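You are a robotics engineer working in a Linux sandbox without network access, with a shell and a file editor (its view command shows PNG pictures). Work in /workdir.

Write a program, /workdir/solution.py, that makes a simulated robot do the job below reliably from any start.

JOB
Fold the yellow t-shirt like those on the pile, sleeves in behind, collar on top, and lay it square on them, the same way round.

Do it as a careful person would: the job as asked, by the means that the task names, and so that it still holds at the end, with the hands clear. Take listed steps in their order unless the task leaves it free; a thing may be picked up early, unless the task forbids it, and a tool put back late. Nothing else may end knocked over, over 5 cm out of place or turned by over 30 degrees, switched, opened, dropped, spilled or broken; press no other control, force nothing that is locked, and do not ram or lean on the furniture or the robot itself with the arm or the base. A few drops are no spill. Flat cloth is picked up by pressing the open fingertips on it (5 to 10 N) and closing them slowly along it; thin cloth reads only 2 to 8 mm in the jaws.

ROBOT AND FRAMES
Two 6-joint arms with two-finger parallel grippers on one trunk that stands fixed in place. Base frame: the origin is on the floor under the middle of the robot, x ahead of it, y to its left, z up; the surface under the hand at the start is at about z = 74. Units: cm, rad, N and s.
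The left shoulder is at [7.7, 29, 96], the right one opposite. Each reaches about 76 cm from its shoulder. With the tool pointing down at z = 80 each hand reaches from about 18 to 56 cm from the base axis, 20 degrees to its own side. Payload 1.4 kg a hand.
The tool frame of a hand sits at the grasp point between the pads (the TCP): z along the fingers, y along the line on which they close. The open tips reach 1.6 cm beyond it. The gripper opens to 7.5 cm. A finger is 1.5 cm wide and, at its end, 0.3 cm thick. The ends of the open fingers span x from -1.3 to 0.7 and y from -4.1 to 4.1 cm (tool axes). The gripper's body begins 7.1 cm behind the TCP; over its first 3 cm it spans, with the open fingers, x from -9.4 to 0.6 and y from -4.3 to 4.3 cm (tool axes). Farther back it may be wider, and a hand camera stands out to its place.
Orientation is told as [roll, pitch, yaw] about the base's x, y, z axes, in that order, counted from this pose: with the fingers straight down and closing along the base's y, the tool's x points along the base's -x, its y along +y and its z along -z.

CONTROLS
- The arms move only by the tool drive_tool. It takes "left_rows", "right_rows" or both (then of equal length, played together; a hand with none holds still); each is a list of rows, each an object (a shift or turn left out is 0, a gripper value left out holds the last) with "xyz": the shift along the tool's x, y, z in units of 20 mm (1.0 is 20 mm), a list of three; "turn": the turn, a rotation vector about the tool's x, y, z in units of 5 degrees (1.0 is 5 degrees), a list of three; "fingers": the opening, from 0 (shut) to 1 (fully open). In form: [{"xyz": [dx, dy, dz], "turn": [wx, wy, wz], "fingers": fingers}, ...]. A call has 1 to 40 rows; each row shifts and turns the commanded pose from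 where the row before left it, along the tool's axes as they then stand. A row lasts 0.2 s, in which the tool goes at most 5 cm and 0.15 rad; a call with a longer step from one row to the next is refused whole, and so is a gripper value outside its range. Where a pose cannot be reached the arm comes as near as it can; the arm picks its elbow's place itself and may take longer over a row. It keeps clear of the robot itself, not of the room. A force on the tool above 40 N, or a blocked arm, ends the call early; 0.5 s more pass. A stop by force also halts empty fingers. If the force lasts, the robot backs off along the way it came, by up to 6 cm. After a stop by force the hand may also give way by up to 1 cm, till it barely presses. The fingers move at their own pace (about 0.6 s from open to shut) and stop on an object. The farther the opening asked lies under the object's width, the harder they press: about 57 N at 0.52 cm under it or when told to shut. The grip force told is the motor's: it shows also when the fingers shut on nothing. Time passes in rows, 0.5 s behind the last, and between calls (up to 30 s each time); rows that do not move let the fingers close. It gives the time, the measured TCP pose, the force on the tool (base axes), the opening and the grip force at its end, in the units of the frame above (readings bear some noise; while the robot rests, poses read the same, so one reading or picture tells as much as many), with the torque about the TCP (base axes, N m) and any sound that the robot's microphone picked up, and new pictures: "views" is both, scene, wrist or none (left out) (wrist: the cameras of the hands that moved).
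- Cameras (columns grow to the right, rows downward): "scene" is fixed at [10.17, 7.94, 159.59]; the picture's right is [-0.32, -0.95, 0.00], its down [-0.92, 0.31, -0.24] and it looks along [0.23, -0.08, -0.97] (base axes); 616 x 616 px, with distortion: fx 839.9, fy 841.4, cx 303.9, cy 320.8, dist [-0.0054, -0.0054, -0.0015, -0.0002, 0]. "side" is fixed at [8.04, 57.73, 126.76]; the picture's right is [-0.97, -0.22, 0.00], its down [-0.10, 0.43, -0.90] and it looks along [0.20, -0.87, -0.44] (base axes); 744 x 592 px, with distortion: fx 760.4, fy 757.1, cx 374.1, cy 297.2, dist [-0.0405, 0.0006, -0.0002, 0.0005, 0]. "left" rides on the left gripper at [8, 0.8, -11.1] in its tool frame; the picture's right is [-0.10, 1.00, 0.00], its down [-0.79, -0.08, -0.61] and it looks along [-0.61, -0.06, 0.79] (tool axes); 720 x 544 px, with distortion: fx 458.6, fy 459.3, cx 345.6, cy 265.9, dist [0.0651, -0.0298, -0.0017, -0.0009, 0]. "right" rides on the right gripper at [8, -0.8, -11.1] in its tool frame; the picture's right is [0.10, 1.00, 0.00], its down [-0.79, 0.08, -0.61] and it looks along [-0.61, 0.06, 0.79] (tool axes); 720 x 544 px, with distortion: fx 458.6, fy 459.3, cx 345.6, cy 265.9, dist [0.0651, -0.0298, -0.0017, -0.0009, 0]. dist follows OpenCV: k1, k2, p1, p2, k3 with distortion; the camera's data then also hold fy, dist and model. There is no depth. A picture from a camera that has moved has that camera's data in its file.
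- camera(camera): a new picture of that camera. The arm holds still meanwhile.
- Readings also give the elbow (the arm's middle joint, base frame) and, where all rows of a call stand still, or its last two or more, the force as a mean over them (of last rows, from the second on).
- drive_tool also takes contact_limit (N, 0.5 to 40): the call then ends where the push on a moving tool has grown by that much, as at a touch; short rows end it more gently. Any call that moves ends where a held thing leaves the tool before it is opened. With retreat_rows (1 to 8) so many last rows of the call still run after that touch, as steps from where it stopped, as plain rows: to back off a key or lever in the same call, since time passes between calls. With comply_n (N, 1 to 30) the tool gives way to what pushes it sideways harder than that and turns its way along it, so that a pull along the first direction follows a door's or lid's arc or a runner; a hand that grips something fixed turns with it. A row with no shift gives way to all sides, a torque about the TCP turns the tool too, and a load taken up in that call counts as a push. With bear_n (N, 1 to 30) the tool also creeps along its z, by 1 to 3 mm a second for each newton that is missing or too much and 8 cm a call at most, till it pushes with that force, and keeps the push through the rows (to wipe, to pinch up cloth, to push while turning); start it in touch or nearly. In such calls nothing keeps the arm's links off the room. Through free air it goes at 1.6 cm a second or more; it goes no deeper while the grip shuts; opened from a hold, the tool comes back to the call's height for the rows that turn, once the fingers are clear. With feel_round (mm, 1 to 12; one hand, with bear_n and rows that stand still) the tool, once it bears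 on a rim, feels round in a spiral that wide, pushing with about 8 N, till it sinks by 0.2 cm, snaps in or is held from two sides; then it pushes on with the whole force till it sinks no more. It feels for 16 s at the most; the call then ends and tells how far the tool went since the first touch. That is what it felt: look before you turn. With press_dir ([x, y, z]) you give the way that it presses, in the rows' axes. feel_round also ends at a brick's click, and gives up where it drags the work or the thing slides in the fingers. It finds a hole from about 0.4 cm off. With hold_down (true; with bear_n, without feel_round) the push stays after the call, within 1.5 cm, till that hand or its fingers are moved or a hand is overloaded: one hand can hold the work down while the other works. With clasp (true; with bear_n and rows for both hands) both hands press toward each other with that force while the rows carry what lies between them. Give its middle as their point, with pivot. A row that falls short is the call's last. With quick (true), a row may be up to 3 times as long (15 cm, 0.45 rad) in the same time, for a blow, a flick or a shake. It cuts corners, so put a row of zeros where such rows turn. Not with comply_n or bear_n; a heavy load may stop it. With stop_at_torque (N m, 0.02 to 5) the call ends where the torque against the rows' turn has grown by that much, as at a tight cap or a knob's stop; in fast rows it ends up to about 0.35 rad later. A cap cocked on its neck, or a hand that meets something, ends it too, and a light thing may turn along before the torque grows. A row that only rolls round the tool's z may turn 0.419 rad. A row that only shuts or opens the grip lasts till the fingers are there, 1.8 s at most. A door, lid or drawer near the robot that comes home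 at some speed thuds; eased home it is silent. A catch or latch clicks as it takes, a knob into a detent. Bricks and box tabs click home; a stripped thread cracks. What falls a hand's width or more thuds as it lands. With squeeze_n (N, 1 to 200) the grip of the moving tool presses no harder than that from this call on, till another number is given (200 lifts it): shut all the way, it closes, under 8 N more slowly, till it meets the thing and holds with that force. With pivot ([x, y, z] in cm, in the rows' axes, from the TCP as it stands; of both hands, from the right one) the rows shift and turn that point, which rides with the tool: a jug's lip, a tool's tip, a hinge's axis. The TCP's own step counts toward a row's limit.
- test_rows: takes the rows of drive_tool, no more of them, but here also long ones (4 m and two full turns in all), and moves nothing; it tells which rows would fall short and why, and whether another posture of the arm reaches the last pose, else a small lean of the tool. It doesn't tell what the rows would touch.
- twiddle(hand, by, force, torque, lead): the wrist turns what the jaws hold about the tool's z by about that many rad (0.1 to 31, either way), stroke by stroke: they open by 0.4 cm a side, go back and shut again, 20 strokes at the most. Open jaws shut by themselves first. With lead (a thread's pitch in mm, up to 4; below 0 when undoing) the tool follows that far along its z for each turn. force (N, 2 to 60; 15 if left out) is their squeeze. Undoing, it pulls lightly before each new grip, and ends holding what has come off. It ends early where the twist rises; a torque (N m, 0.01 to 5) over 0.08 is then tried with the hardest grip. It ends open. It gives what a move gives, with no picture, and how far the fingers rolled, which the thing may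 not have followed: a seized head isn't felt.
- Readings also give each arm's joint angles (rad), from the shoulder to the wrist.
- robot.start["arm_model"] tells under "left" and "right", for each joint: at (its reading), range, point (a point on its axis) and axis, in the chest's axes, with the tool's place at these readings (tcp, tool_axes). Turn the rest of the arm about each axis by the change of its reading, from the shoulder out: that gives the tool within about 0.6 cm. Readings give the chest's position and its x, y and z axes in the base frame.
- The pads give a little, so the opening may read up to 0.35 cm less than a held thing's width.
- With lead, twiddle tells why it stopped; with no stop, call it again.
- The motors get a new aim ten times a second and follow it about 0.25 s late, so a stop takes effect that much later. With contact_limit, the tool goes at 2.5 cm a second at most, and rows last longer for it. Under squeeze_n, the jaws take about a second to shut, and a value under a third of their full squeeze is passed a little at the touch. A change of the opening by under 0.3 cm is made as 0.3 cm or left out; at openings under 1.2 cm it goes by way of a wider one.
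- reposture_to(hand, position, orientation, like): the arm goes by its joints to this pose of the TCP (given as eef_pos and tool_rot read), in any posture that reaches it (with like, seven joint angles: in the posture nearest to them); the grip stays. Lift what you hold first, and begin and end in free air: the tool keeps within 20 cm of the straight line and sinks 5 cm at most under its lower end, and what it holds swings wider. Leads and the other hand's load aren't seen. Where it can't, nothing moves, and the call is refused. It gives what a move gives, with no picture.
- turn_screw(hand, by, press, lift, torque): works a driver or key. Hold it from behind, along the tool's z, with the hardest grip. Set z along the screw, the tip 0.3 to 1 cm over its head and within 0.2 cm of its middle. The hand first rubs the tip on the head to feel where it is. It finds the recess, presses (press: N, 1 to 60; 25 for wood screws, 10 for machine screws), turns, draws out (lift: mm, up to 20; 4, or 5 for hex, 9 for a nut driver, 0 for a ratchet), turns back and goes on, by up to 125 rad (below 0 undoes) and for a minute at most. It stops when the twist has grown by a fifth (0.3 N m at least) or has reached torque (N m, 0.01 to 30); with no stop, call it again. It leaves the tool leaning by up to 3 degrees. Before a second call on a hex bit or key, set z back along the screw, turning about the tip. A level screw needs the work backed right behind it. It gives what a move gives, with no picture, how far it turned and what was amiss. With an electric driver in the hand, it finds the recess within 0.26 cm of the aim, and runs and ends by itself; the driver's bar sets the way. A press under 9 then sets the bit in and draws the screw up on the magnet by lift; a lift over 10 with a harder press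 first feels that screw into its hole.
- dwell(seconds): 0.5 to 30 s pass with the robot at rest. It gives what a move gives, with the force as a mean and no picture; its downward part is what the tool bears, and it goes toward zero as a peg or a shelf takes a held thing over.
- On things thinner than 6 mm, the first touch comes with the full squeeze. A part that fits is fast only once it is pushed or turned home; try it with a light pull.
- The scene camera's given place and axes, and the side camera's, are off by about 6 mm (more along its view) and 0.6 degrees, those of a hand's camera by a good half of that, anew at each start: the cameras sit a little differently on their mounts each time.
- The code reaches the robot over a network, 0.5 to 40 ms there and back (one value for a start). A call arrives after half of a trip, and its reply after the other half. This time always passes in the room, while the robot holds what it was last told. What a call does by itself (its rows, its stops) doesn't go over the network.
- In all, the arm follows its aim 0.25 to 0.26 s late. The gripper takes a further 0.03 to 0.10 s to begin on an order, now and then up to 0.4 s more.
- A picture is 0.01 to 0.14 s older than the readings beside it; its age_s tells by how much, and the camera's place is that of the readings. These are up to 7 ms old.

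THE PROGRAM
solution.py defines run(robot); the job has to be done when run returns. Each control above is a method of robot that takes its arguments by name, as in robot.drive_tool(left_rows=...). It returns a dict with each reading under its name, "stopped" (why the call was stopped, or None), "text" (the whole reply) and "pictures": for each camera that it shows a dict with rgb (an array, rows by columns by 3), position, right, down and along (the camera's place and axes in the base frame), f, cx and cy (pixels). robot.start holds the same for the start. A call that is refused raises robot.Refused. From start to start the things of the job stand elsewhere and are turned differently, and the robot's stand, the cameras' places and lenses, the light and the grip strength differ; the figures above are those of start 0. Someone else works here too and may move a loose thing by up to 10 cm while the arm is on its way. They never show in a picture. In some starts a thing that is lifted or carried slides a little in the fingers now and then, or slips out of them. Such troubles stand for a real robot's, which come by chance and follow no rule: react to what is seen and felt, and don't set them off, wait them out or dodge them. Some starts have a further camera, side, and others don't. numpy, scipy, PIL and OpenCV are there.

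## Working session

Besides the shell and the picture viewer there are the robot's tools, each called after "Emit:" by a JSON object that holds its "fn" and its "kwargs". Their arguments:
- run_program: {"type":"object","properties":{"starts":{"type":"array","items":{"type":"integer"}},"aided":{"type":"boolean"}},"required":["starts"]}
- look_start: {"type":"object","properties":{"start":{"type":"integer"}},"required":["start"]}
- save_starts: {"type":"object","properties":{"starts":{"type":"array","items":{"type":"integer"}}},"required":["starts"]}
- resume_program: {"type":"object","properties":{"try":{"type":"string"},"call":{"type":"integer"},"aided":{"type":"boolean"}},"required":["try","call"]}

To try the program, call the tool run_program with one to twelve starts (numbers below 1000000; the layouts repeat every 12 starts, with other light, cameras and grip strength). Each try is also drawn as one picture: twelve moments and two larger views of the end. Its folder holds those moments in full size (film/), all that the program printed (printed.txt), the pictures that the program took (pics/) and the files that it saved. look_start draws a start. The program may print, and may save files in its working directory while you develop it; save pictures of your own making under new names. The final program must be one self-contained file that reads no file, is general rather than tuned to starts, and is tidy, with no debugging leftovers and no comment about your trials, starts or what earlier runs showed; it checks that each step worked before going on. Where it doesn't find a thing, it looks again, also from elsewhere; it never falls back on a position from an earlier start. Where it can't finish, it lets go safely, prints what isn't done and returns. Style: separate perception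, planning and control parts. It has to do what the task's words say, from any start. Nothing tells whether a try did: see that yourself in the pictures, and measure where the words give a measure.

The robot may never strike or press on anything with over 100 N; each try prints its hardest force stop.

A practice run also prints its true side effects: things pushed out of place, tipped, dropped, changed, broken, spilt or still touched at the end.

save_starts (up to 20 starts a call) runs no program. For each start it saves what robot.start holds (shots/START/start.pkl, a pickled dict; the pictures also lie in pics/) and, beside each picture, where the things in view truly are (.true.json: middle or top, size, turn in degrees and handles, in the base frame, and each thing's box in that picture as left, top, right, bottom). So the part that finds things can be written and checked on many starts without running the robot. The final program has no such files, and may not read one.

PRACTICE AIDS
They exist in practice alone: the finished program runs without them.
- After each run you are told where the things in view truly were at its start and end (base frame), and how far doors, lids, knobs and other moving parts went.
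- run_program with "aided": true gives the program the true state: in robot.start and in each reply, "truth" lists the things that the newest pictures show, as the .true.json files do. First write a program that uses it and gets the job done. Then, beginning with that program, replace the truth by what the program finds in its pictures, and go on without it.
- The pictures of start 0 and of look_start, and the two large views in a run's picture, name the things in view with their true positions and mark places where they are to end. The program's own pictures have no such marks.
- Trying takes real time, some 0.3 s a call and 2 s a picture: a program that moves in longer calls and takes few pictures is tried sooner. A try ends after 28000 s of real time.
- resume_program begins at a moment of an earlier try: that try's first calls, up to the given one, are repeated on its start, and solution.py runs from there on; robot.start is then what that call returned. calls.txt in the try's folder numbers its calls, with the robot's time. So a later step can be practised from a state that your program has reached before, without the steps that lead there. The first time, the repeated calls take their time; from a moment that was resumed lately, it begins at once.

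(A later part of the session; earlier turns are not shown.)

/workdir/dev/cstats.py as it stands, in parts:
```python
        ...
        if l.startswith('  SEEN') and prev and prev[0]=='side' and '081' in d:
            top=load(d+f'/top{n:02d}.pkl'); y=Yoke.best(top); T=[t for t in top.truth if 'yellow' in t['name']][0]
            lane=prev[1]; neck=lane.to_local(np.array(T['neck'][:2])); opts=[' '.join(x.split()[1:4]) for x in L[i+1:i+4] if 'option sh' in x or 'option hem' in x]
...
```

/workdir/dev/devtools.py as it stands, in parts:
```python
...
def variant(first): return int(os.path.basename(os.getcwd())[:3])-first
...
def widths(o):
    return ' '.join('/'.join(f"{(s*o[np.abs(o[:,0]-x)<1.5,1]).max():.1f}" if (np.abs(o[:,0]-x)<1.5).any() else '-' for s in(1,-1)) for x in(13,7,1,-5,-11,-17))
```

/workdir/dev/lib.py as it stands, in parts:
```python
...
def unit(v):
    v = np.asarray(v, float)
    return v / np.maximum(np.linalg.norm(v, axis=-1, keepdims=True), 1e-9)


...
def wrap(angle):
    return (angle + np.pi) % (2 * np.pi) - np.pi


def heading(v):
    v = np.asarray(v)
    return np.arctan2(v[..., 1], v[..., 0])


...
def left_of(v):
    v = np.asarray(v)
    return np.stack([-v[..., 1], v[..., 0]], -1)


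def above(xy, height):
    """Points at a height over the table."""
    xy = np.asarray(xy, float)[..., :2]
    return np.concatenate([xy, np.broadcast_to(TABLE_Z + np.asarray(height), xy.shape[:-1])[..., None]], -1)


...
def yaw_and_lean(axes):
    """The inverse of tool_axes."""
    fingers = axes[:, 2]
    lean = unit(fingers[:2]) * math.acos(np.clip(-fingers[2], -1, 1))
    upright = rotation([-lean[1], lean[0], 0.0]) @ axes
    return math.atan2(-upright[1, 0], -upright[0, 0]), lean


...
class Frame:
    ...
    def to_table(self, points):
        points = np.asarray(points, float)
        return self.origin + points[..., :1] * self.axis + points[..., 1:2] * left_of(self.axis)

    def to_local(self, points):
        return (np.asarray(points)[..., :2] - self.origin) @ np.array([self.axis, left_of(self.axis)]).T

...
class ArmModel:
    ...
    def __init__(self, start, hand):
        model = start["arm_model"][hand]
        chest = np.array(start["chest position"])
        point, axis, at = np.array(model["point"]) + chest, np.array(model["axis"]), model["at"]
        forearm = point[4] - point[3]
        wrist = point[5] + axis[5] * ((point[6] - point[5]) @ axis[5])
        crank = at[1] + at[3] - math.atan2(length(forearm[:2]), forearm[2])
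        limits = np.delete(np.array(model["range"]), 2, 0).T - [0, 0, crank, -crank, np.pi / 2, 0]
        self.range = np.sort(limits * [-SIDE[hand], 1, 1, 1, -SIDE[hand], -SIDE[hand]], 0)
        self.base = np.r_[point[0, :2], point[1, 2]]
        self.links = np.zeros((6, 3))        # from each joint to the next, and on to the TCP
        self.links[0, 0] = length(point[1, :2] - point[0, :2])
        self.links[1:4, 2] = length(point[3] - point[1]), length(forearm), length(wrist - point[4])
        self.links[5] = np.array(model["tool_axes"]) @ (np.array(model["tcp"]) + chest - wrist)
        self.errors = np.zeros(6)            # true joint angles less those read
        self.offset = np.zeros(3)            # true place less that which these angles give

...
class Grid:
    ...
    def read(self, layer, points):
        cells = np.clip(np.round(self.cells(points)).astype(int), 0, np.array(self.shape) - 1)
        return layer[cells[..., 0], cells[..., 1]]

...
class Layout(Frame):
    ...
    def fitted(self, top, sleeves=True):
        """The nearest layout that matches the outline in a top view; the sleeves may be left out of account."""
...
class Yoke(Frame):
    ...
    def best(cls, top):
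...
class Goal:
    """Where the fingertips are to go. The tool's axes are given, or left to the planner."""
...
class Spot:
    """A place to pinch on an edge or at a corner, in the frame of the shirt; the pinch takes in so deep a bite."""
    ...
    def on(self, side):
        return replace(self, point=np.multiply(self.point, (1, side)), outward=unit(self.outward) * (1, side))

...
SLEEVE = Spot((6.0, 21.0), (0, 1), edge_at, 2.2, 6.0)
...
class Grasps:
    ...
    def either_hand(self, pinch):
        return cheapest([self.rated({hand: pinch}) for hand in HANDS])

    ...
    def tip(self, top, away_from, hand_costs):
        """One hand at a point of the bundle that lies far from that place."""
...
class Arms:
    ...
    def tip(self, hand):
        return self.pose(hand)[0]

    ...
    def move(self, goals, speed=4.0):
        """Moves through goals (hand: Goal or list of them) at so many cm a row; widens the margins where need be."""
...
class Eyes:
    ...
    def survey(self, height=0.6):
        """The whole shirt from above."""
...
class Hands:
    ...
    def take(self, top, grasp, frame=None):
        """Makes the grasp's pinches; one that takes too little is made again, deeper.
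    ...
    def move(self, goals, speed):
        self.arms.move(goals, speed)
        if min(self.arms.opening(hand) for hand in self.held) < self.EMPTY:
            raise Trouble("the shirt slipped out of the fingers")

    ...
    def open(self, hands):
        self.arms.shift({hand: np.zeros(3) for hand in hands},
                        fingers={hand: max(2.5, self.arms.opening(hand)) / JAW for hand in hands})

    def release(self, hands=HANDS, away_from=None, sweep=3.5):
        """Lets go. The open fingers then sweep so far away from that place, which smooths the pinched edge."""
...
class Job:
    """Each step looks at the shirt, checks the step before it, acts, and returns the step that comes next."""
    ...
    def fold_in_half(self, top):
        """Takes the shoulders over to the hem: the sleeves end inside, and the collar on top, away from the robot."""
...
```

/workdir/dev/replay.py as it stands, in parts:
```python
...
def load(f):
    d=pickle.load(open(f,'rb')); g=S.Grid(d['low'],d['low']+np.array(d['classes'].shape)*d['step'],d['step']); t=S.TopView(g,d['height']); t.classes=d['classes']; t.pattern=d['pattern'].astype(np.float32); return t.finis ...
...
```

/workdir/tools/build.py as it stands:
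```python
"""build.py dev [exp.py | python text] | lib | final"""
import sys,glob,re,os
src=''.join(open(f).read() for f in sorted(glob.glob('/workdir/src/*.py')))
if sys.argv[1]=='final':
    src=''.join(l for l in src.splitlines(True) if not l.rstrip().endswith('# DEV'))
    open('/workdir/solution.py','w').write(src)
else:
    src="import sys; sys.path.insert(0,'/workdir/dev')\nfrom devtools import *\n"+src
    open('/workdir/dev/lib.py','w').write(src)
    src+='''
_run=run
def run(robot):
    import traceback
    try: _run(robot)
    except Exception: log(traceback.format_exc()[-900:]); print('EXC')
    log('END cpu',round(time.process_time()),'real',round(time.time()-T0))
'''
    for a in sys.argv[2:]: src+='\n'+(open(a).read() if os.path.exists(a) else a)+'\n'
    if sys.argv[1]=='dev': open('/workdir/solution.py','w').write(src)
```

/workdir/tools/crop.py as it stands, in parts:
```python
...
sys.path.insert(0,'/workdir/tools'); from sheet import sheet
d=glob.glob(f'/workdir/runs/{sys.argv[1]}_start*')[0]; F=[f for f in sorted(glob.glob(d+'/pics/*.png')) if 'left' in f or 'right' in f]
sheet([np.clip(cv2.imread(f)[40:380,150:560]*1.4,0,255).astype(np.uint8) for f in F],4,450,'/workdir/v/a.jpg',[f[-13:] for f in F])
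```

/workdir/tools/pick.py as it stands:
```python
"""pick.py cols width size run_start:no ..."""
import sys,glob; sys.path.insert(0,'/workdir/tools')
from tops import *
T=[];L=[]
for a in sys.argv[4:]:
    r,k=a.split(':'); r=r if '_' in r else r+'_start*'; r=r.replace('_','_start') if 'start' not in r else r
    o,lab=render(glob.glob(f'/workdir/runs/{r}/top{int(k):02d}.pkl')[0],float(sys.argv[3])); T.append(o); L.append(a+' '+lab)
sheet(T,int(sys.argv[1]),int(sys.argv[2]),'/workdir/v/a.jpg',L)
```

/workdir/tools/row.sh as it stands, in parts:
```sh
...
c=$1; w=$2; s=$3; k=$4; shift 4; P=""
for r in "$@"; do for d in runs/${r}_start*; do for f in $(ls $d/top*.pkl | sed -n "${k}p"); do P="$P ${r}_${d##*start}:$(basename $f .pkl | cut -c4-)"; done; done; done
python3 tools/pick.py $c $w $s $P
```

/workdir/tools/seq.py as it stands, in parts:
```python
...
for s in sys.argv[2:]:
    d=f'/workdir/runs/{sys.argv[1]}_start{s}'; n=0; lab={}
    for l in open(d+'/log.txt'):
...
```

View /workdir/v/a.jpg

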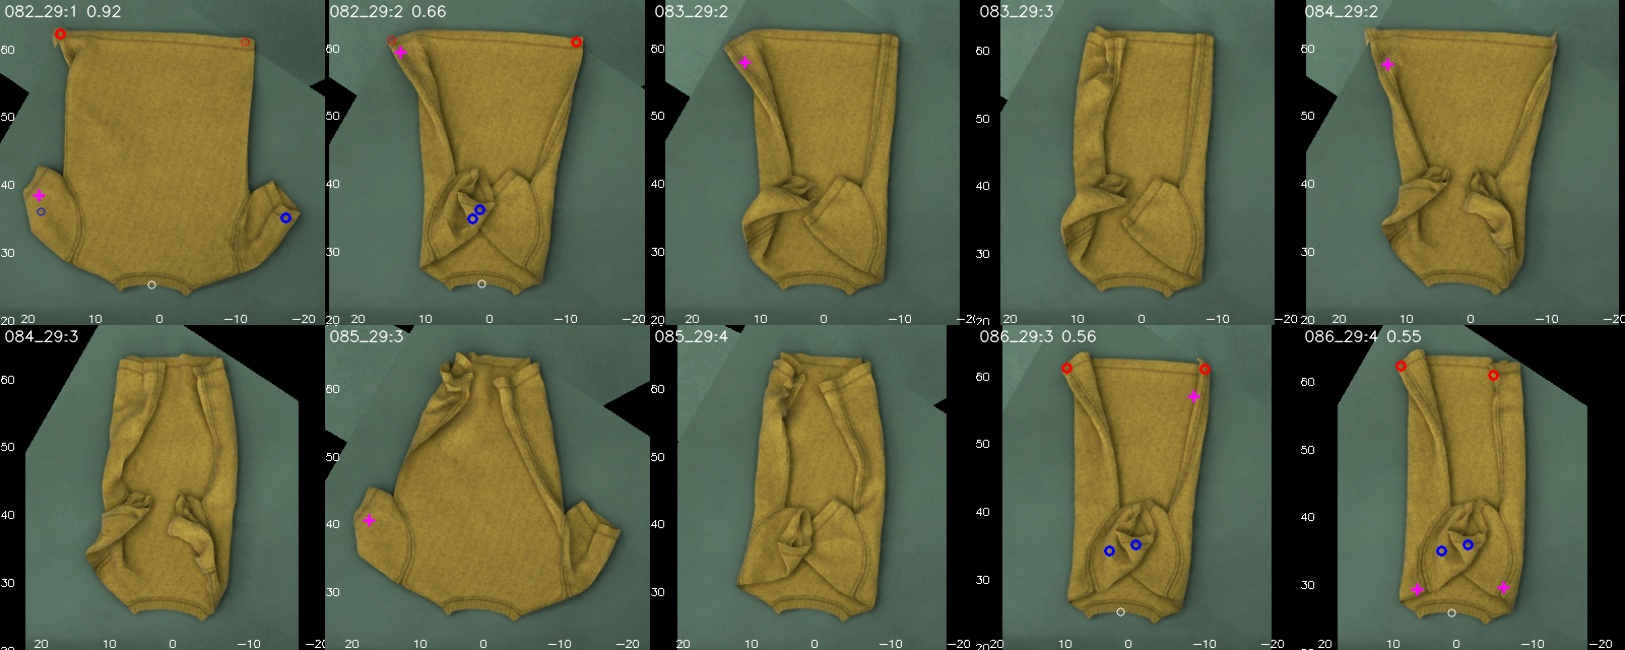

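```bash
cd /workdir && cat > exp/r1.py <<'EOF'
def op(job,top,body,pinch,way,twist=0.0,sweep=3.5,speed=2.0,pitch=0.6):
    """way(u0,v0) -> list of (u,v,z,part of twist)"""
    grasp=job.grasps.either_hand(pinch); (hand,pinch),=grasp.pinches.items()
    job.hands.take(top,grasp); A=job.arms
    yaw,lean=yaw_and_lean(A.told[hand][1]); u0,v0=body.to_local(pinch.place); side=np.sign(v0); out=side*left_of(body.axis)
    full=-2*wrap(heading(pinch.outward)-heading(out))*twist
    pts=way(u0,abs(v0)); log('  from',round(u0,1),round(v0,1),np.array(pts).round(1).tolist())
    job.hands.move({hand:[Goal(above(body.to_table((u,side*v)),z),yaw=yaw+p*full,lean=pitch*out) for u,v,z,p in pts]},speed)
    job.hands.release(away_from=A.told[hand][0][:2]+5*out,sweep=sweep)
def sleeve(side,line=8.5,du=(0.17,0.5,0.87,1),drift=1.8,hi=0.3,over=0.0,speed=2.0,near=1,far=15,slack=None):
    def f(job,top,body):
        c=body.to_local(top.outline); c=c[(c[:,0]>near)&(c[:,0]<far)]; tip=c[side*c[:,1]>(side*c[:,1]).max()-0.4].mean(0)
        sl=np.clip(0.8+0.4*(22.4-abs(tip[1])),0.8,2.4) if slack is None else slack
        def way(u,v):
            a=2*(v-line)-1+sl; peak=2.6+hi*a
            return [(u+drift*d,v-a*k-o*over,z,0) for d,(k,z,o) in zip(du,((0.17,0.55*peak,0),(0.5,peak,0.3),(0.87,0.65*peak+0.3,1),(1,2.1,0)))]
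        op(job,top,body,replace(SLEEVE.on(side),point=tip).pinch(top,body.to_table),way,speed=speed)
    return f
def corner(side,line=9.5,x=-17.5,over=3.0,peak=5.5,twist=1.0,slant=0.5,bite=2.2,sweep=3.0):
    def f(job,top,body):
        c=body.to_local(top.outline); c=c[c[:,0]<-8]; tip=c[(c@unit([-slant,side])).argmax()]
        if side*tip[1]<11.5: return log('  hem done',tip)
        pinch=Spot(tip,unit([-slant,side]),corner_near,bite,6.0).pinch(top,body.to_table)
        def way(u,v):
            end=2*line-12.3
            return [(u+0.3*(x-u),v-1,0.6*peak,0.1),(x,line-1.5,peak,0.5),(x,end-over,peak-0.5,1),(x,end-0.8*over,3.5,1),(x,end,2.1,1)]
        op(job,top,body,pinch,way,twist,sweep)
    return f
def check_flat(job):
    top=job.eyes.survey(); body=job.expected.fitted(top,sleeves=False).fitted(top,sleeves=False); job.expected=body
    for o in V[variant(FIRST)%len(V)]:
        o(job,top,body); top=job.eyes.survey(); log('  WIDTHS',widths(body.to_local(top.outline)))
    if CFG.get('go'): return job.fold_in_half(top)
Job.check_flat=check_flat
EOF
cat > exp/v.py <<'EOF'
FIRST=88
V=[[sleeve(1),corner(1)],
   [sleeve(1,hi=0.55)],
   [sleeve(1,du=(-1,-2,-1,1))],
   [sleeve(1,du=(1.2,2,1.5,1))],
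   [sleeve(1,drift=0)],
   [sleeve(1,near=1,far=5.5)],
   [sleeve(1,speed=4.8)],
   ]
EOF
python3 tools/build.py dev exp/r1.py exp/v.py; grep STEP runs/087_start43/log.txt | tail -8
```

```text
STEP spread t 269.3 call 190
STEP spread t 324.5 call 224
STEP check_flat t 369.9 call 250
STEP fold_sides t 405.2 call 274
STEP fold_sides t 435.9 call 296
STEP fold_sides t 464.2 call 316
STEP lay_on_pile t 503.2 call 340
STEP inspect t 571.2 call 383
```

Emit:
{"fn": "resume_program", "kwargs": {"try": "087_start43", "call": 250, "aided": true}}

```text
start 43: the program ran to its end; ended at 456 s after 59 calls; force stops 0; side effects: none; picture: runs/088_start43/film.png
truly, at the start (base frame, cm): yellow t-shirt middle [30.5, -5.9, 76.2], its own corners (two of the hem, then the upper outer ends) [[24.7, -10.2, 75.7], [25.1, -7.1, 74.1], [30.7, -8.8, 74.1], [25.7, 4.6, 74.1]], the middle of its top edge [34.1, -4.5, 74.4], 23% lying open; folded red t-shirt middle [32.6, -25.4, 79.1], turned -91.0 degrees; folded white t-shirt middle [32.5, -26.1, 77.0], turned -90.0 degrees; folded blue t-shirt middle [33.0, -25.5, 75.0], turned -93.0 degrees
truly, at the end (base frame, cm): yellow t-shirt middle [42.8, 10.2, 74.5], its own corners (two of the hem, then the upper outer ends) [[61.5, 21.6, 74.2], [61.6, 2.2, 76.6], [34.8, 11.5, 76.2], [35.7, 28.6, 74.1]], the middle of its top edge [25.4, 9.1, 74.2], 74% lying open; folded red t-shirt middle [32.6, -25.4, 79.1], turned -91.0 degrees; folded white t-shirt middle [32.5, -26.1, 77.0], turned -90.0 degrees; folded blue t-shirt middle [33.0, -25.5, 75.0], turned -93.0 degrees; clothes basket middle [63.8, -46.5, 78.2], turned -90.0 degrees
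```

Emit:
{"fn": "resume_program", "kwargs": {"try": "087_start43", "call": 250, "aided": true}}

```text
start 43: the program ran to its end; ended at 422 s after 35 calls; force stops 0; side effects: none; picture: runs/089_start43/film.png
truly, at the start (base frame, cm): yellow t-shirt middle [30.5, -5.9, 76.2], its own corners (two of the hem, then the upper outer ends) [[24.7, -10.2, 75.7], [25.1, -7.1, 74.1], [30.7, -8.8, 74.1], [25.7, 4.6, 74.1]], the middle of its top edge [34.1, -4.5, 74.4], 23% lying open; folded red t-shirt middle [32.6, -25.4, 79.1], turned -91.0 degrees; folded white t-shirt middle [32.5, -26.1, 77.0], turned -90.0 degrees; folded blue t-shirt middle [33.0, -25.5, 75.0], turned -93.0 degrees
truly, at the end (base frame, cm): yellow t-shirt middle [41.4, 10.7, 74.7], its own corners (two of the hem, then the upper outer ends) [[61.3, 20.5, 74.4], [55.1, -5.3, 75.4], [30.6, 11.4, 77.3], [35.9, 28.7, 74.1]], the middle of its top edge [24.6, 10.1, 74.2], 71% lying open; folded red t-shirt middle [32.6, -25.4, 79.1], turned -91.0 degrees; folded white t-shirt middle [32.5, -26.1, 77.0], turned -90.0 degrees; folded blue t-shirt middle [33.0, -25.5, 75.0], turned -93.0 degrees; clothes basket middle [63.8, -46.5, 78.2], turned -90.0 degrees
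```

Emit:
{"fn": "resume_program", "kwargs": {"try": "087_start43", "call": 250, "aided": true}}

```text
start 43: the program ran to its end; ended at 421 s after 35 calls; force stops 0; side effects: none; picture: runs/090_start43/film.png
truly, at the start (base frame, cm): yellow t-shirt middle [30.5, -5.9, 76.2], its own corners (two of the hem, then the upper outer ends) [[24.7, -10.2, 75.7], [25.1, -7.1, 74.1], [30.7, -8.8, 74.1], [25.7, 4.6, 74.1]], the middle of its top edge [34.1, -4.5, 74.4], 23% lying open; folded red t-shirt middle [32.6, -25.4, 79.1], turned -91.0 degrees; folded white t-shirt middle [32.5, -26.1, 77.0], turned -90.0 degrees; folded blue t-shirt middle [33.0, -25.5, 75.0], turned -93.0 degrees
truly, at the end (base frame, cm): yellow t-shirt middle [41.8, 10.6, 74.6], its own corners (two of the hem, then the upper outer ends) [[61.3, 20.5, 74.3], [59.7, 0.8, 74.7], [31.9, 10.7, 77.0], [35.9, 28.7, 74.1]], the middle of its top edge [24.6, 10.0, 74.2], 70% lying open; folded red t-shirt middle [32.6, -25.4, 79.1], turned -91.0 degrees; folded white t-shirt middle [32.5, -26.1, 77.0], turned -90.0 degrees; folded blue t-shirt middle [33.0, -25.5, 75.0], turned -93.0 degrees; clothes basket middle [63.8, -46.5, 78.2], turned -90.0 degrees
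```

Emit:
{"fn": "resume_program", "kwargs": {"try": "087_start43", "call": 250, "aided": true}}

```text
start 43: the program ran to its end; ended at 422 s after 35 calls; force stops 0; side effects: none; picture: runs/091_start43/film.png
truly, at the start (base frame, cm): yellow t-shirt middle [30.5, -5.9, 76.2], its own corners (two of the hem, then the upper outer ends) [[24.7, -10.2, 75.7], [25.1, -7.1, 74.1], [30.7, -8.8, 74.1], [25.7, 4.6, 74.1]], the middle of its top edge [34.1, -4.5, 74.4], 23% lying open; folded red t-shirt middle [32.6, -25.4, 79.1], turned -91.0 degrees; folded white t-shirt middle [32.5, -26.1, 77.0], turned -90.0 degrees; folded blue t-shirt middle [33.0, -25.5, 75.0], turned -93.0 degrees
truly, at the end (base frame, cm): yellow t-shirt middle [41.1, 10.2, 74.6], its own corners (two of the hem, then the upper outer ends) [[62.2, 19.9, 74.2], [54.6, -6.4, 75.2], [31.7, 11.0, 76.9], [35.9, 28.7, 74.1]], the middle of its top edge [24.6, 10.4, 74.2], 75% lying open; folded red t-shirt middle [32.6, -25.4, 79.1], turned -91.0 degrees; folded white t-shirt middle [32.5, -26.1, 77.0], turned -90.0 degrees; folded blue t-shirt middle [33.0, -25.5, 75.0], turned -93.0 degrees; clothes basket middle [63.8, -46.5, 78.2], turned -90.0 degrees
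```

Emit:
{"fn": "resume_program", "kwargs": {"try": "087_start43", "call": 250, "aided": true}}

```text
start 43: the program ran to its end; ended at 422 s after 35 calls; force stops 0; side effects: none; picture: runs/092_start43/film.png
truly, at the start (base frame, cm): yellow t-shirt middle [30.5, -5.9, 76.2], its own corners (two of the hem, then the upper outer ends) [[24.7, -10.2, 75.7], [25.1, -7.1, 74.1], [30.7, -8.8, 74.1], [25.7, 4.6, 74.1]], the middle of its top edge [34.1, -4.5, 74.4], 23% lying open; folded red t-shirt middle [32.6, -25.4, 79.1], turned -91.0 degrees; folded white t-shirt middle [32.5, -26.1, 77.0], turned -90.0 degrees; folded blue t-shirt middle [33.0, -25.5, 75.0], turned -93.0 degrees
truly, at the end (base frame, cm): yellow t-shirt middle [41.9, 10.3, 74.6], its own corners (two of the hem, then the upper outer ends) [[61.3, 20.5, 74.3], [57.0, -5.7, 75.2], [34.0, 12.4, 76.5], [35.9, 28.7, 74.1]], the middle of its top edge [24.6, 10.0, 74.2], 74% lying open; folded red t-shirt middle [32.6, -25.4, 79.1], turned -91.0 degrees; folded white t-shirt middle [32.5, -26.1, 77.0], turned -90.0 degrees; folded blue t-shirt middle [33.0, -25.5, 75.0], turned -93.0 degrees; clothes basket middle [63.8, -46.5, 78.2], turned -90.0 degrees
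```

Emit:
{"fn": "resume_program", "kwargs": {"try": "087_start43", "call": 250, "aided": true}}

```text
start 43: the program ran to its end; ended at 421 s after 35 calls; force stops 0; side effects: none; picture: runs/093_start43/film.png
truly, at the start (base frame, cm): yellow t-shirt middle [30.5, -5.9, 76.2], its own corners (two of the hem, then the upper outer ends) [[24.7, -10.2, 75.7], [25.1, -7.1, 74.1], [30.7, -8.8, 74.1], [25.7, 4.6, 74.1]], the middle of its top edge [34.1, -4.5, 74.4], 23% lying open; folded red t-shirt middle [32.6, -25.4, 79.1], turned -91.0 degrees; folded white t-shirt middle [32.5, -26.1, 77.0], turned -90.0 degrees; folded blue t-shirt middle [33.0, -25.5, 75.0], turned -93.0 degrees
truly, at the end (base frame, cm): yellow t-shirt middle [41.5, 10.2, 74.5], its own corners (two of the hem, then the upper outer ends) [[61.3, 20.5, 74.4], [55.8, -5.3, 75.3], [31.1, 11.4, 76.3], [35.9, 28.7, 74.1]], the middle of its top edge [24.6, 10.1, 74.2], 74% lying open; folded red t-shirt middle [32.6, -25.4, 79.1], turned -91.0 degrees; folded white t-shirt middle [32.5, -26.1, 77.0], turned -90.0 degrees; folded blue t-shirt middle [33.0, -25.5, 75.0], turned -93.0 degrees; clothes basket middle [63.8, -46.5, 78.2], turned -90.0 degrees
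```

Emit:
{"fn": "resume_program", "kwargs": {"try": "087_start43", "call": 250, "aided": true}}

```text
start 43: the program ran to its end; ended at 420 s after 35 calls; force stops 0; side effects: none; picture: runs/094_start43/film.png
truly, at the start (base frame, cm): yellow t-shirt middle [30.5, -5.9, 76.2], its own corners (two of the hem, then the upper outer ends) [[24.7, -10.2, 75.7], [25.1, -7.1, 74.1], [30.7, -8.8, 74.1], [25.7, 4.6, 74.1]], the middle of its top edge [34.1, -4.5, 74.4], 23% lying open; folded red t-shirt middle [32.6, -25.4, 79.1], turned -91.0 degrees; folded white t-shirt middle [32.5, -26.1, 77.0], turned -90.0 degrees; folded blue t-shirt middle [33.0, -25.5, 75.0], turned -93.0 degrees
truly, at the end (base frame, cm): yellow t-shirt middle [41.5, 10.2, 74.5], its own corners (two of the hem, then the upper outer ends) [[61.3, 20.5, 74.3], [55.9, -5.3, 75.4], [31.6, 11.3, 76.8], [35.9, 28.7, 74.1]], the middle of its top edge [24.6, 10.2, 74.2], 75% lying open; folded red t-shirt middle [32.6, -25.4, 79.1], turned -91.0 degrees; folded white t-shirt middle [32.5, -26.1, 77.0], turned -90.0 degrees; folded blue t-shirt middle [33.0, -25.5, 75.0], turned -93.0 degrees; clothes basket middle [63.8, -46.5, 78.2], turned -90.0 degrees
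```

```bash
cd /workdir; for r in 088 089 090 091 092 093 094; do echo $r; grep -E "from|hem done|WIDTHS|END|Trace" runs/${r}_start43/log.txt | cut -c1-160; done; python3 tools/pick.py 5 325 48 088_43:1 088_43:2 088_43:3 089_43:2 090_43:2 091_43:2 092_43:2 093_43:2 094_43:2 && echo ok
```

```text
088
  from 7.2 16.5 [[7.5, 13.6, 4.3, 0.0], [8.1, 7.8, 7.8, 0.0], [8.8, 1.4, 5.4, 0.0], [9.0, -0.8, 2.1, 0.0]]
  WIDTHS 7.8/16.9 7.8/21.0 7.7/16.3 8.3/14.2 12.0/14.2 10.8/14.2
  from -13.3 10.8 [[-14.6, 9.8, 3.3, 0.1], [-17.5, 8.0, 5.5, 0.5], [-17.5, 3.7, 5.0, 1.0], [-17.5, 4.3, 3.5, 1.0], [-17.5, 6.7, 2.1, 1.0]]
  WIDTHS 8.7/16.6 8.7/21.2 8.7/16.5 8.5/14.6 8.4/15.0 8.0/15.8
END cpu 11 real 1036
089
  from 7.1 16.5 [[7.4, 13.6, 6.7, 0.0], [8.0, 7.8, 12.1, 0.0], [8.7, 1.4, 8.2, 0.0], [8.9, -0.8, 2.1, 0.0]]
  WIDTHS 7.1/16.8 6.9/21.0 6.5/16.2 8.8/14.2 12.3/14.2 10.1/14.2
END cpu 7 real 97
090
  from 7.2 16.5 [[5.4, 13.5, 4.3, 0.0], [3.6, 7.8, 7.8, 0.0], [5.4, 1.4, 5.4, 0.0], [9.0, -0.8, 2.1, 0.0]]
  WIDTHS 8.2/16.8 7.2/21.1 7.5/16.4 7.5/14.2 7.6/14.1 8.1/14.1
END cpu 7 real 78
091
  from 7.2 16.5 [[9.4, 13.5, 4.3, 0.0], [10.8, 7.8, 7.8, 0.0], [9.9, 1.4, 5.4, 0.0], [9.0, -0.8, 2.1, 0.0]]
  WIDTHS 8.4/16.8 8.2/21.1 7.5/16.5 10.7/14.3 13.8/14.2 9.4/13.9
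END cpu 8 real 80
092
  from 7.2 16.5 [[7.2, 13.5, 4.3, 0.0], [7.2, 7.8, 7.8, 0.0], [7.2, 1.4, 5.4, 0.0], [7.2, -0.8, 2.1, 0.0]]
  WIDTHS 7.7/16.8 7.9/21.1 8.1/16.5 8.5/14.2 11.2/14.2 12.7/14.3
END cpu 7 real 93
093
  from 4.5 16.5 [[4.9, 13.5, 4.3, 0.0], [5.4, 7.8, 7.8, 0.0], [6.1, 1.4, 5.4, 0.0], [6.3, -0.8, 2.1, 0.0]]
  WIDTHS 8.9/16.8 8.1/21.2 8.0/16.4 7.5/14.2 11.7/14.2 10.9/14.1
END cpu 7 real 78
094
  from 7.1 16.5 [[7.4, 13.6, 4.3, 0.0], [8.0, 7.8, 7.8, 0.0], [8.7, 1.4, 5.4, 0.0], [8.9, -0.8, 2.1, 0.0]]
  WIDTHS 8.7/16.8 8.3/21.2 8.0/16.2 7.7/14.2 11.8/14.2 11.0/14.3
END cpu 7 real 88
ok
```

View /workdir/v/a.jpg

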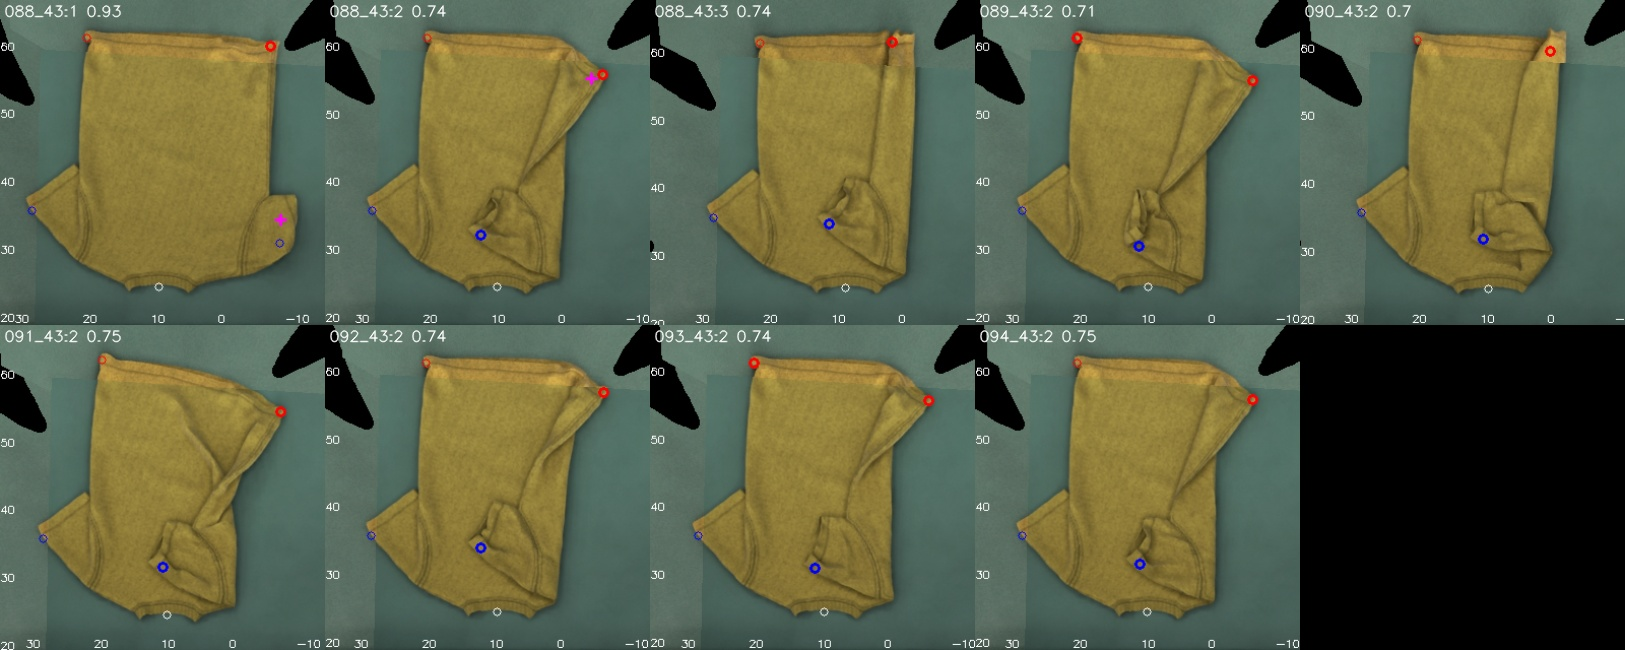

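```bash
cd /workdir && python3 - <<'EOF'
import glob,cv2,numpy as np,json,re
T=[]
for s in (36,37,38,39,40,41,43,44):
    d=f'/workdir/runs/087_start{s}'
    L=open(d+'/log.txt').read().split('\n')
    i=[k for k,l in enumerate(L) if 'FINAL' in l][0]
    tl=[l for l in L[:i] if l.startswith('  T [')]
    print(s,[l.split()[-1] for l in tl[-6:]])
    call=[int(l.split()[5]) for l in L[:i] if l.startswith('STEP inspect')][-1]
    fs=[f for f in sorted(glob.glob(d+'/pics/*.png')) if call<int(f.split('/')[-1][:3])<call+32]
    tr=None
    import pickle
    n=[int(l.split()[1]) for l in L[:i] if 'SURVEY' in l][-1]
    y=[t for t in pickle.load(open(d+f'/top{n:02d}.pkl','rb'))['truth'] if 'yellow' in t['name']][0]
    print('   ',y['corners'],y['top_z'])
    c=np.array(y['centre']); best=[]
    for f in fs:
        j=json.load(open(f[:-4]+'.json')); p=np.array(j['position']); A=np.array([j['right'],j['down'],j['along']]); l=A@(c-p)
        if l[2]<5: continue
        u=l[:2]/l[2]*j['f']+[j['cx'],j['cy']]; im=cv2.imread(f)
        if not(30<u[0]<im.shape[1]-30 and 30<u[1]<im.shape[0]-30): continue
        best.append(((p-c)[2]/np.linalg.norm(p-c),f,u,j['f']/l[2]))
    best.sort(key=lambda b:b[0])
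    for st,f,u,sc in best[:2]:
        im=cv2.imread(f); k=13/sc; M=np.array([[k,0,200-k*u[0]],[0,k,170-k*u[1]]]); o=cv2.warpAffine(im,M,(400,340),flags=cv2.INTER_CUBIC)
        cv2.putText(o,f'{s} {f.split("/")[-1][:-4]} el{np.degrees(np.arcsin(st)):.0f}',(3,14),0,0.5,(255,255,255),1); T.append(o)
while len(T)%4: T.append(0*T[0])
cv2.imwrite('/workdir/v/a.jpg',np.vstack([np.hstack(T[i:i+4]) for i in range(0,len(T),4)])); print(len(T))
EOF
```

```text
36 ['78.0', '78.0', '77.7', '77.7', '82.7', '86.0']
    [[27.9, -41.7, 83.6], [44.1, -46.1, 80.8], [48.5, -31.4, 80.7], [28.8, -26.3, 79.6]] 86.0
37 ['76.9', '76.9', '78.3', '78.3', '81.8', '84.7']
    [[24.7, -27.3, 82.1], [42.1, -29.8, 82.9], [44.0, -14.6, 80.8], [27.1, -10.8, 80.4]] 84.7
38 ['78.0', '78.0', '79.2', '79.2', '81.4', '84.6']
    [[24.5, -32.3, 81.6], [38.9, -32.0, 80.2], [40.9, -17.2, 80.8], [24.3, -14.8, 80.5]] 84.6
39 ['78.5', '78.5', '78.8', '78.8', '81.8', '84.9']
    [[29.3, -33.3, 81.4], [44.8, -42.3, 82.9], [52.3, -28.2, 80.7], [38.2, -19.9, 81.4]] 84.9
40 ['77.6', '77.6', '78.9', '78.9', '81.3', '84.7']
    [[27.1, -30.8, 81.3], [30.8, -47.1, 81.5], [46.9, -41.5, 81.2], [44.7, -27.8, 80.9]] 84.7
41 ['78.3', '78.3', '80.4', '78.3', '78.3', '84.3']
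    [[21.0, -30.1, 81.0], [23.4, -48.3, 81.3], [39.7, -48.2, 80.1], [37.2, -29.2, 82.7]] 84.3
43 ['77.7', '77.6', '78.4', '78.4', '82.2', '85.0']
    [[24.9, -34.0, 81.6], [41.9, -33.6, 81.4], [41.7, -18.5, 81.0], [25.5, -16.8, 82.6]] 85.0
44 ['77.4', '77.9', '78.9', '78.9', '80.8', '84.4']
    [[41.2, -33.9, 81.7], [56.3, -35.2, 80.9], [56.3, -19.0, 82.4], [40.7, -18.1, 81.7]] 84.4
16
```

View /workdir/v/a.jpg

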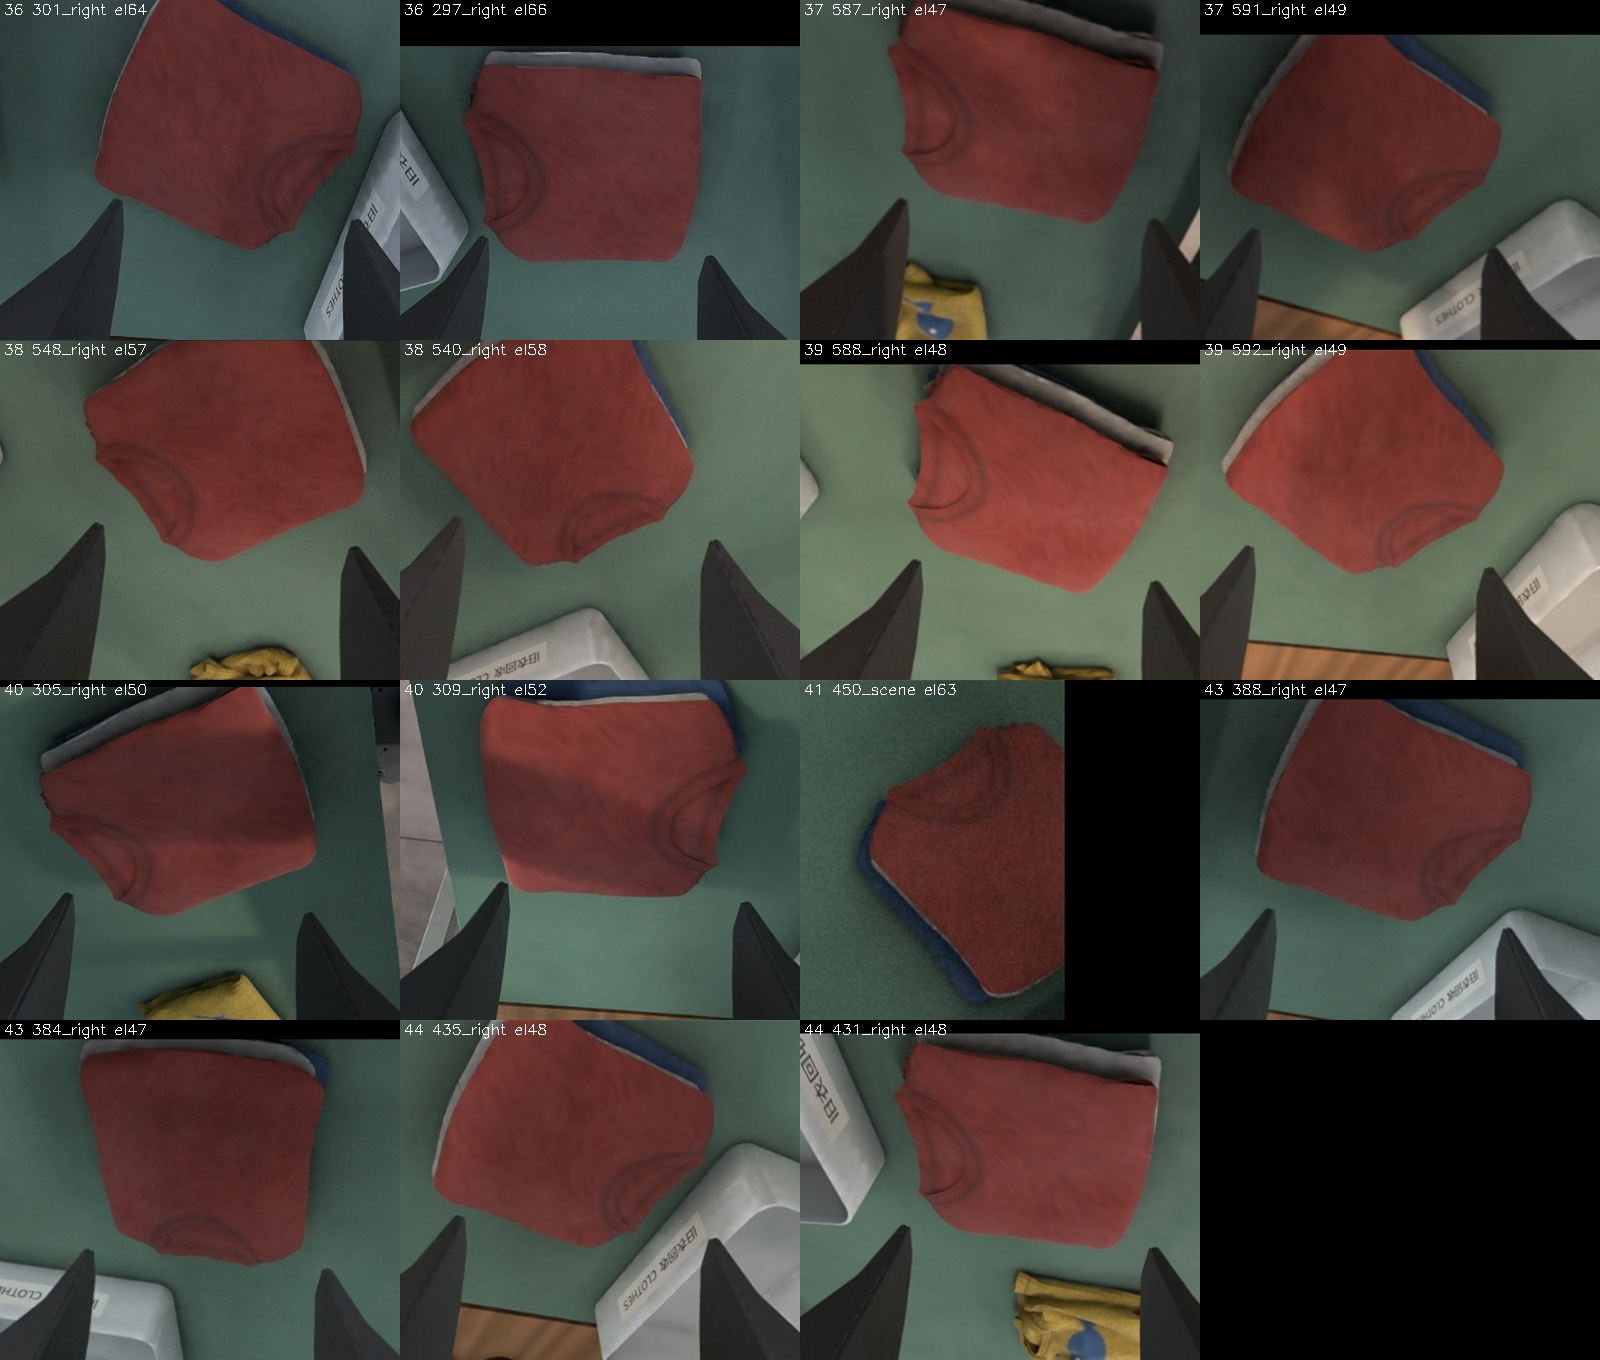

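```bash
cd /workdir && cat > tools/ends.py <<'EOF'
"""ends.py run starts: the two most oblique of the last pictures, round the yellow shirt"""
import glob,cv2,numpy as np,json,re,pickle,sys,os
T=[]; N=int(os.environ.get('N',2))
for s in sys.argv[2:]:
    d=glob.glob(f'/workdir/runs/{sys.argv[1]}_start{s}' if '_' not in s else '/workdir/runs/'+s.replace('_','_start'))[0]
    y=[t for t in pickle.load(open(sorted(glob.glob(d+'/top*.pkl'))[-1],'rb'))['truth'] if 'yellow' in t['name']][0]
    c=np.array(y['centre']); best=[]; fs=sorted(glob.glob(d+'/pics/*.png'),key=lambda f:int(f.split('/')[-1].split('_')[0])); last=int(fs[-1].split('/')[-1].split('_')[0])
    for f in [f for f in fs if int(f.split('/')[-1].split('_')[0])>last-16]:
        j=json.load(open(f[:-4]+'.json')); p=np.array(j['position']); A=np.array([j['right'],j['down'],j['along']]); l=A@(c-p)
        if l[2]<5: continue
        u=l[:2]/l[2]*j['f']+[j['cx'],j['cy']]; im=cv2.imread(f)
        if 30<u[0]<im.shape[1]-30 and 30<u[1]<im.shape[0]-30: best.append(((p-c)[2]/np.linalg.norm(p-c),f,u,j['f']/l[2]))
    best.sort(key=lambda b:b[0])
    for st,f,u,sc in best[:N]:
        im=cv2.imread(f); k=12/sc; M=np.array([[k,0,180-k*u[0]],[0,k,150-k*u[1]]]); o=cv2.warpAffine(im,M,(360,300),flags=cv2.INTER_CUBIC)
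        cv2.putText(o,f'{s} {f.split("/")[-1][:-4]} el{np.degrees(np.arcsin(st)):.0f} top{y["top_z"]}',(3,14),0,0.5,(255,255,255),1); T.append(o)
while len(T)%4: T.append(0*T[0])
cv2.imwrite('/workdir/v/a.jpg',np.vstack([np.hstack(T[i:i+4]) for i in range(0,len(T),4)])); print(len(T))
EOF
python3 tools/ends.py 087 38 39 40 41 43 44
```

```text
12
```

```bash
cd /workdir; ls; wc -l src/*; ls runs | tail -20
```

```text
dev
exp
pics
runs
shots
solution.py
src
src_old
src_v2
src_v3
src_v4
src_v5
src_v6
start0
tools
v
   280 src/a_geometry.py
   182 src/b_cameras.py
   133 src/c1_scene.py
   178 src/c2_shirt.py
    96 src/c3_pile.py
   230 src/d_motion.py
   378 src/e_tasks.py
   146 src/f_control.py
   322 src/g_skills.py
   273 src/h_job.py
  2218 total
086_start29
087_start36
087_start37
087_start38
087_start39
087_start40
087_start41
087_start42
087_start43
087_start44
087_start45
087_start46
087_start47
088_start43
089_start43
090_start43
091_start43
092_start43
093_start43
094_start43
```

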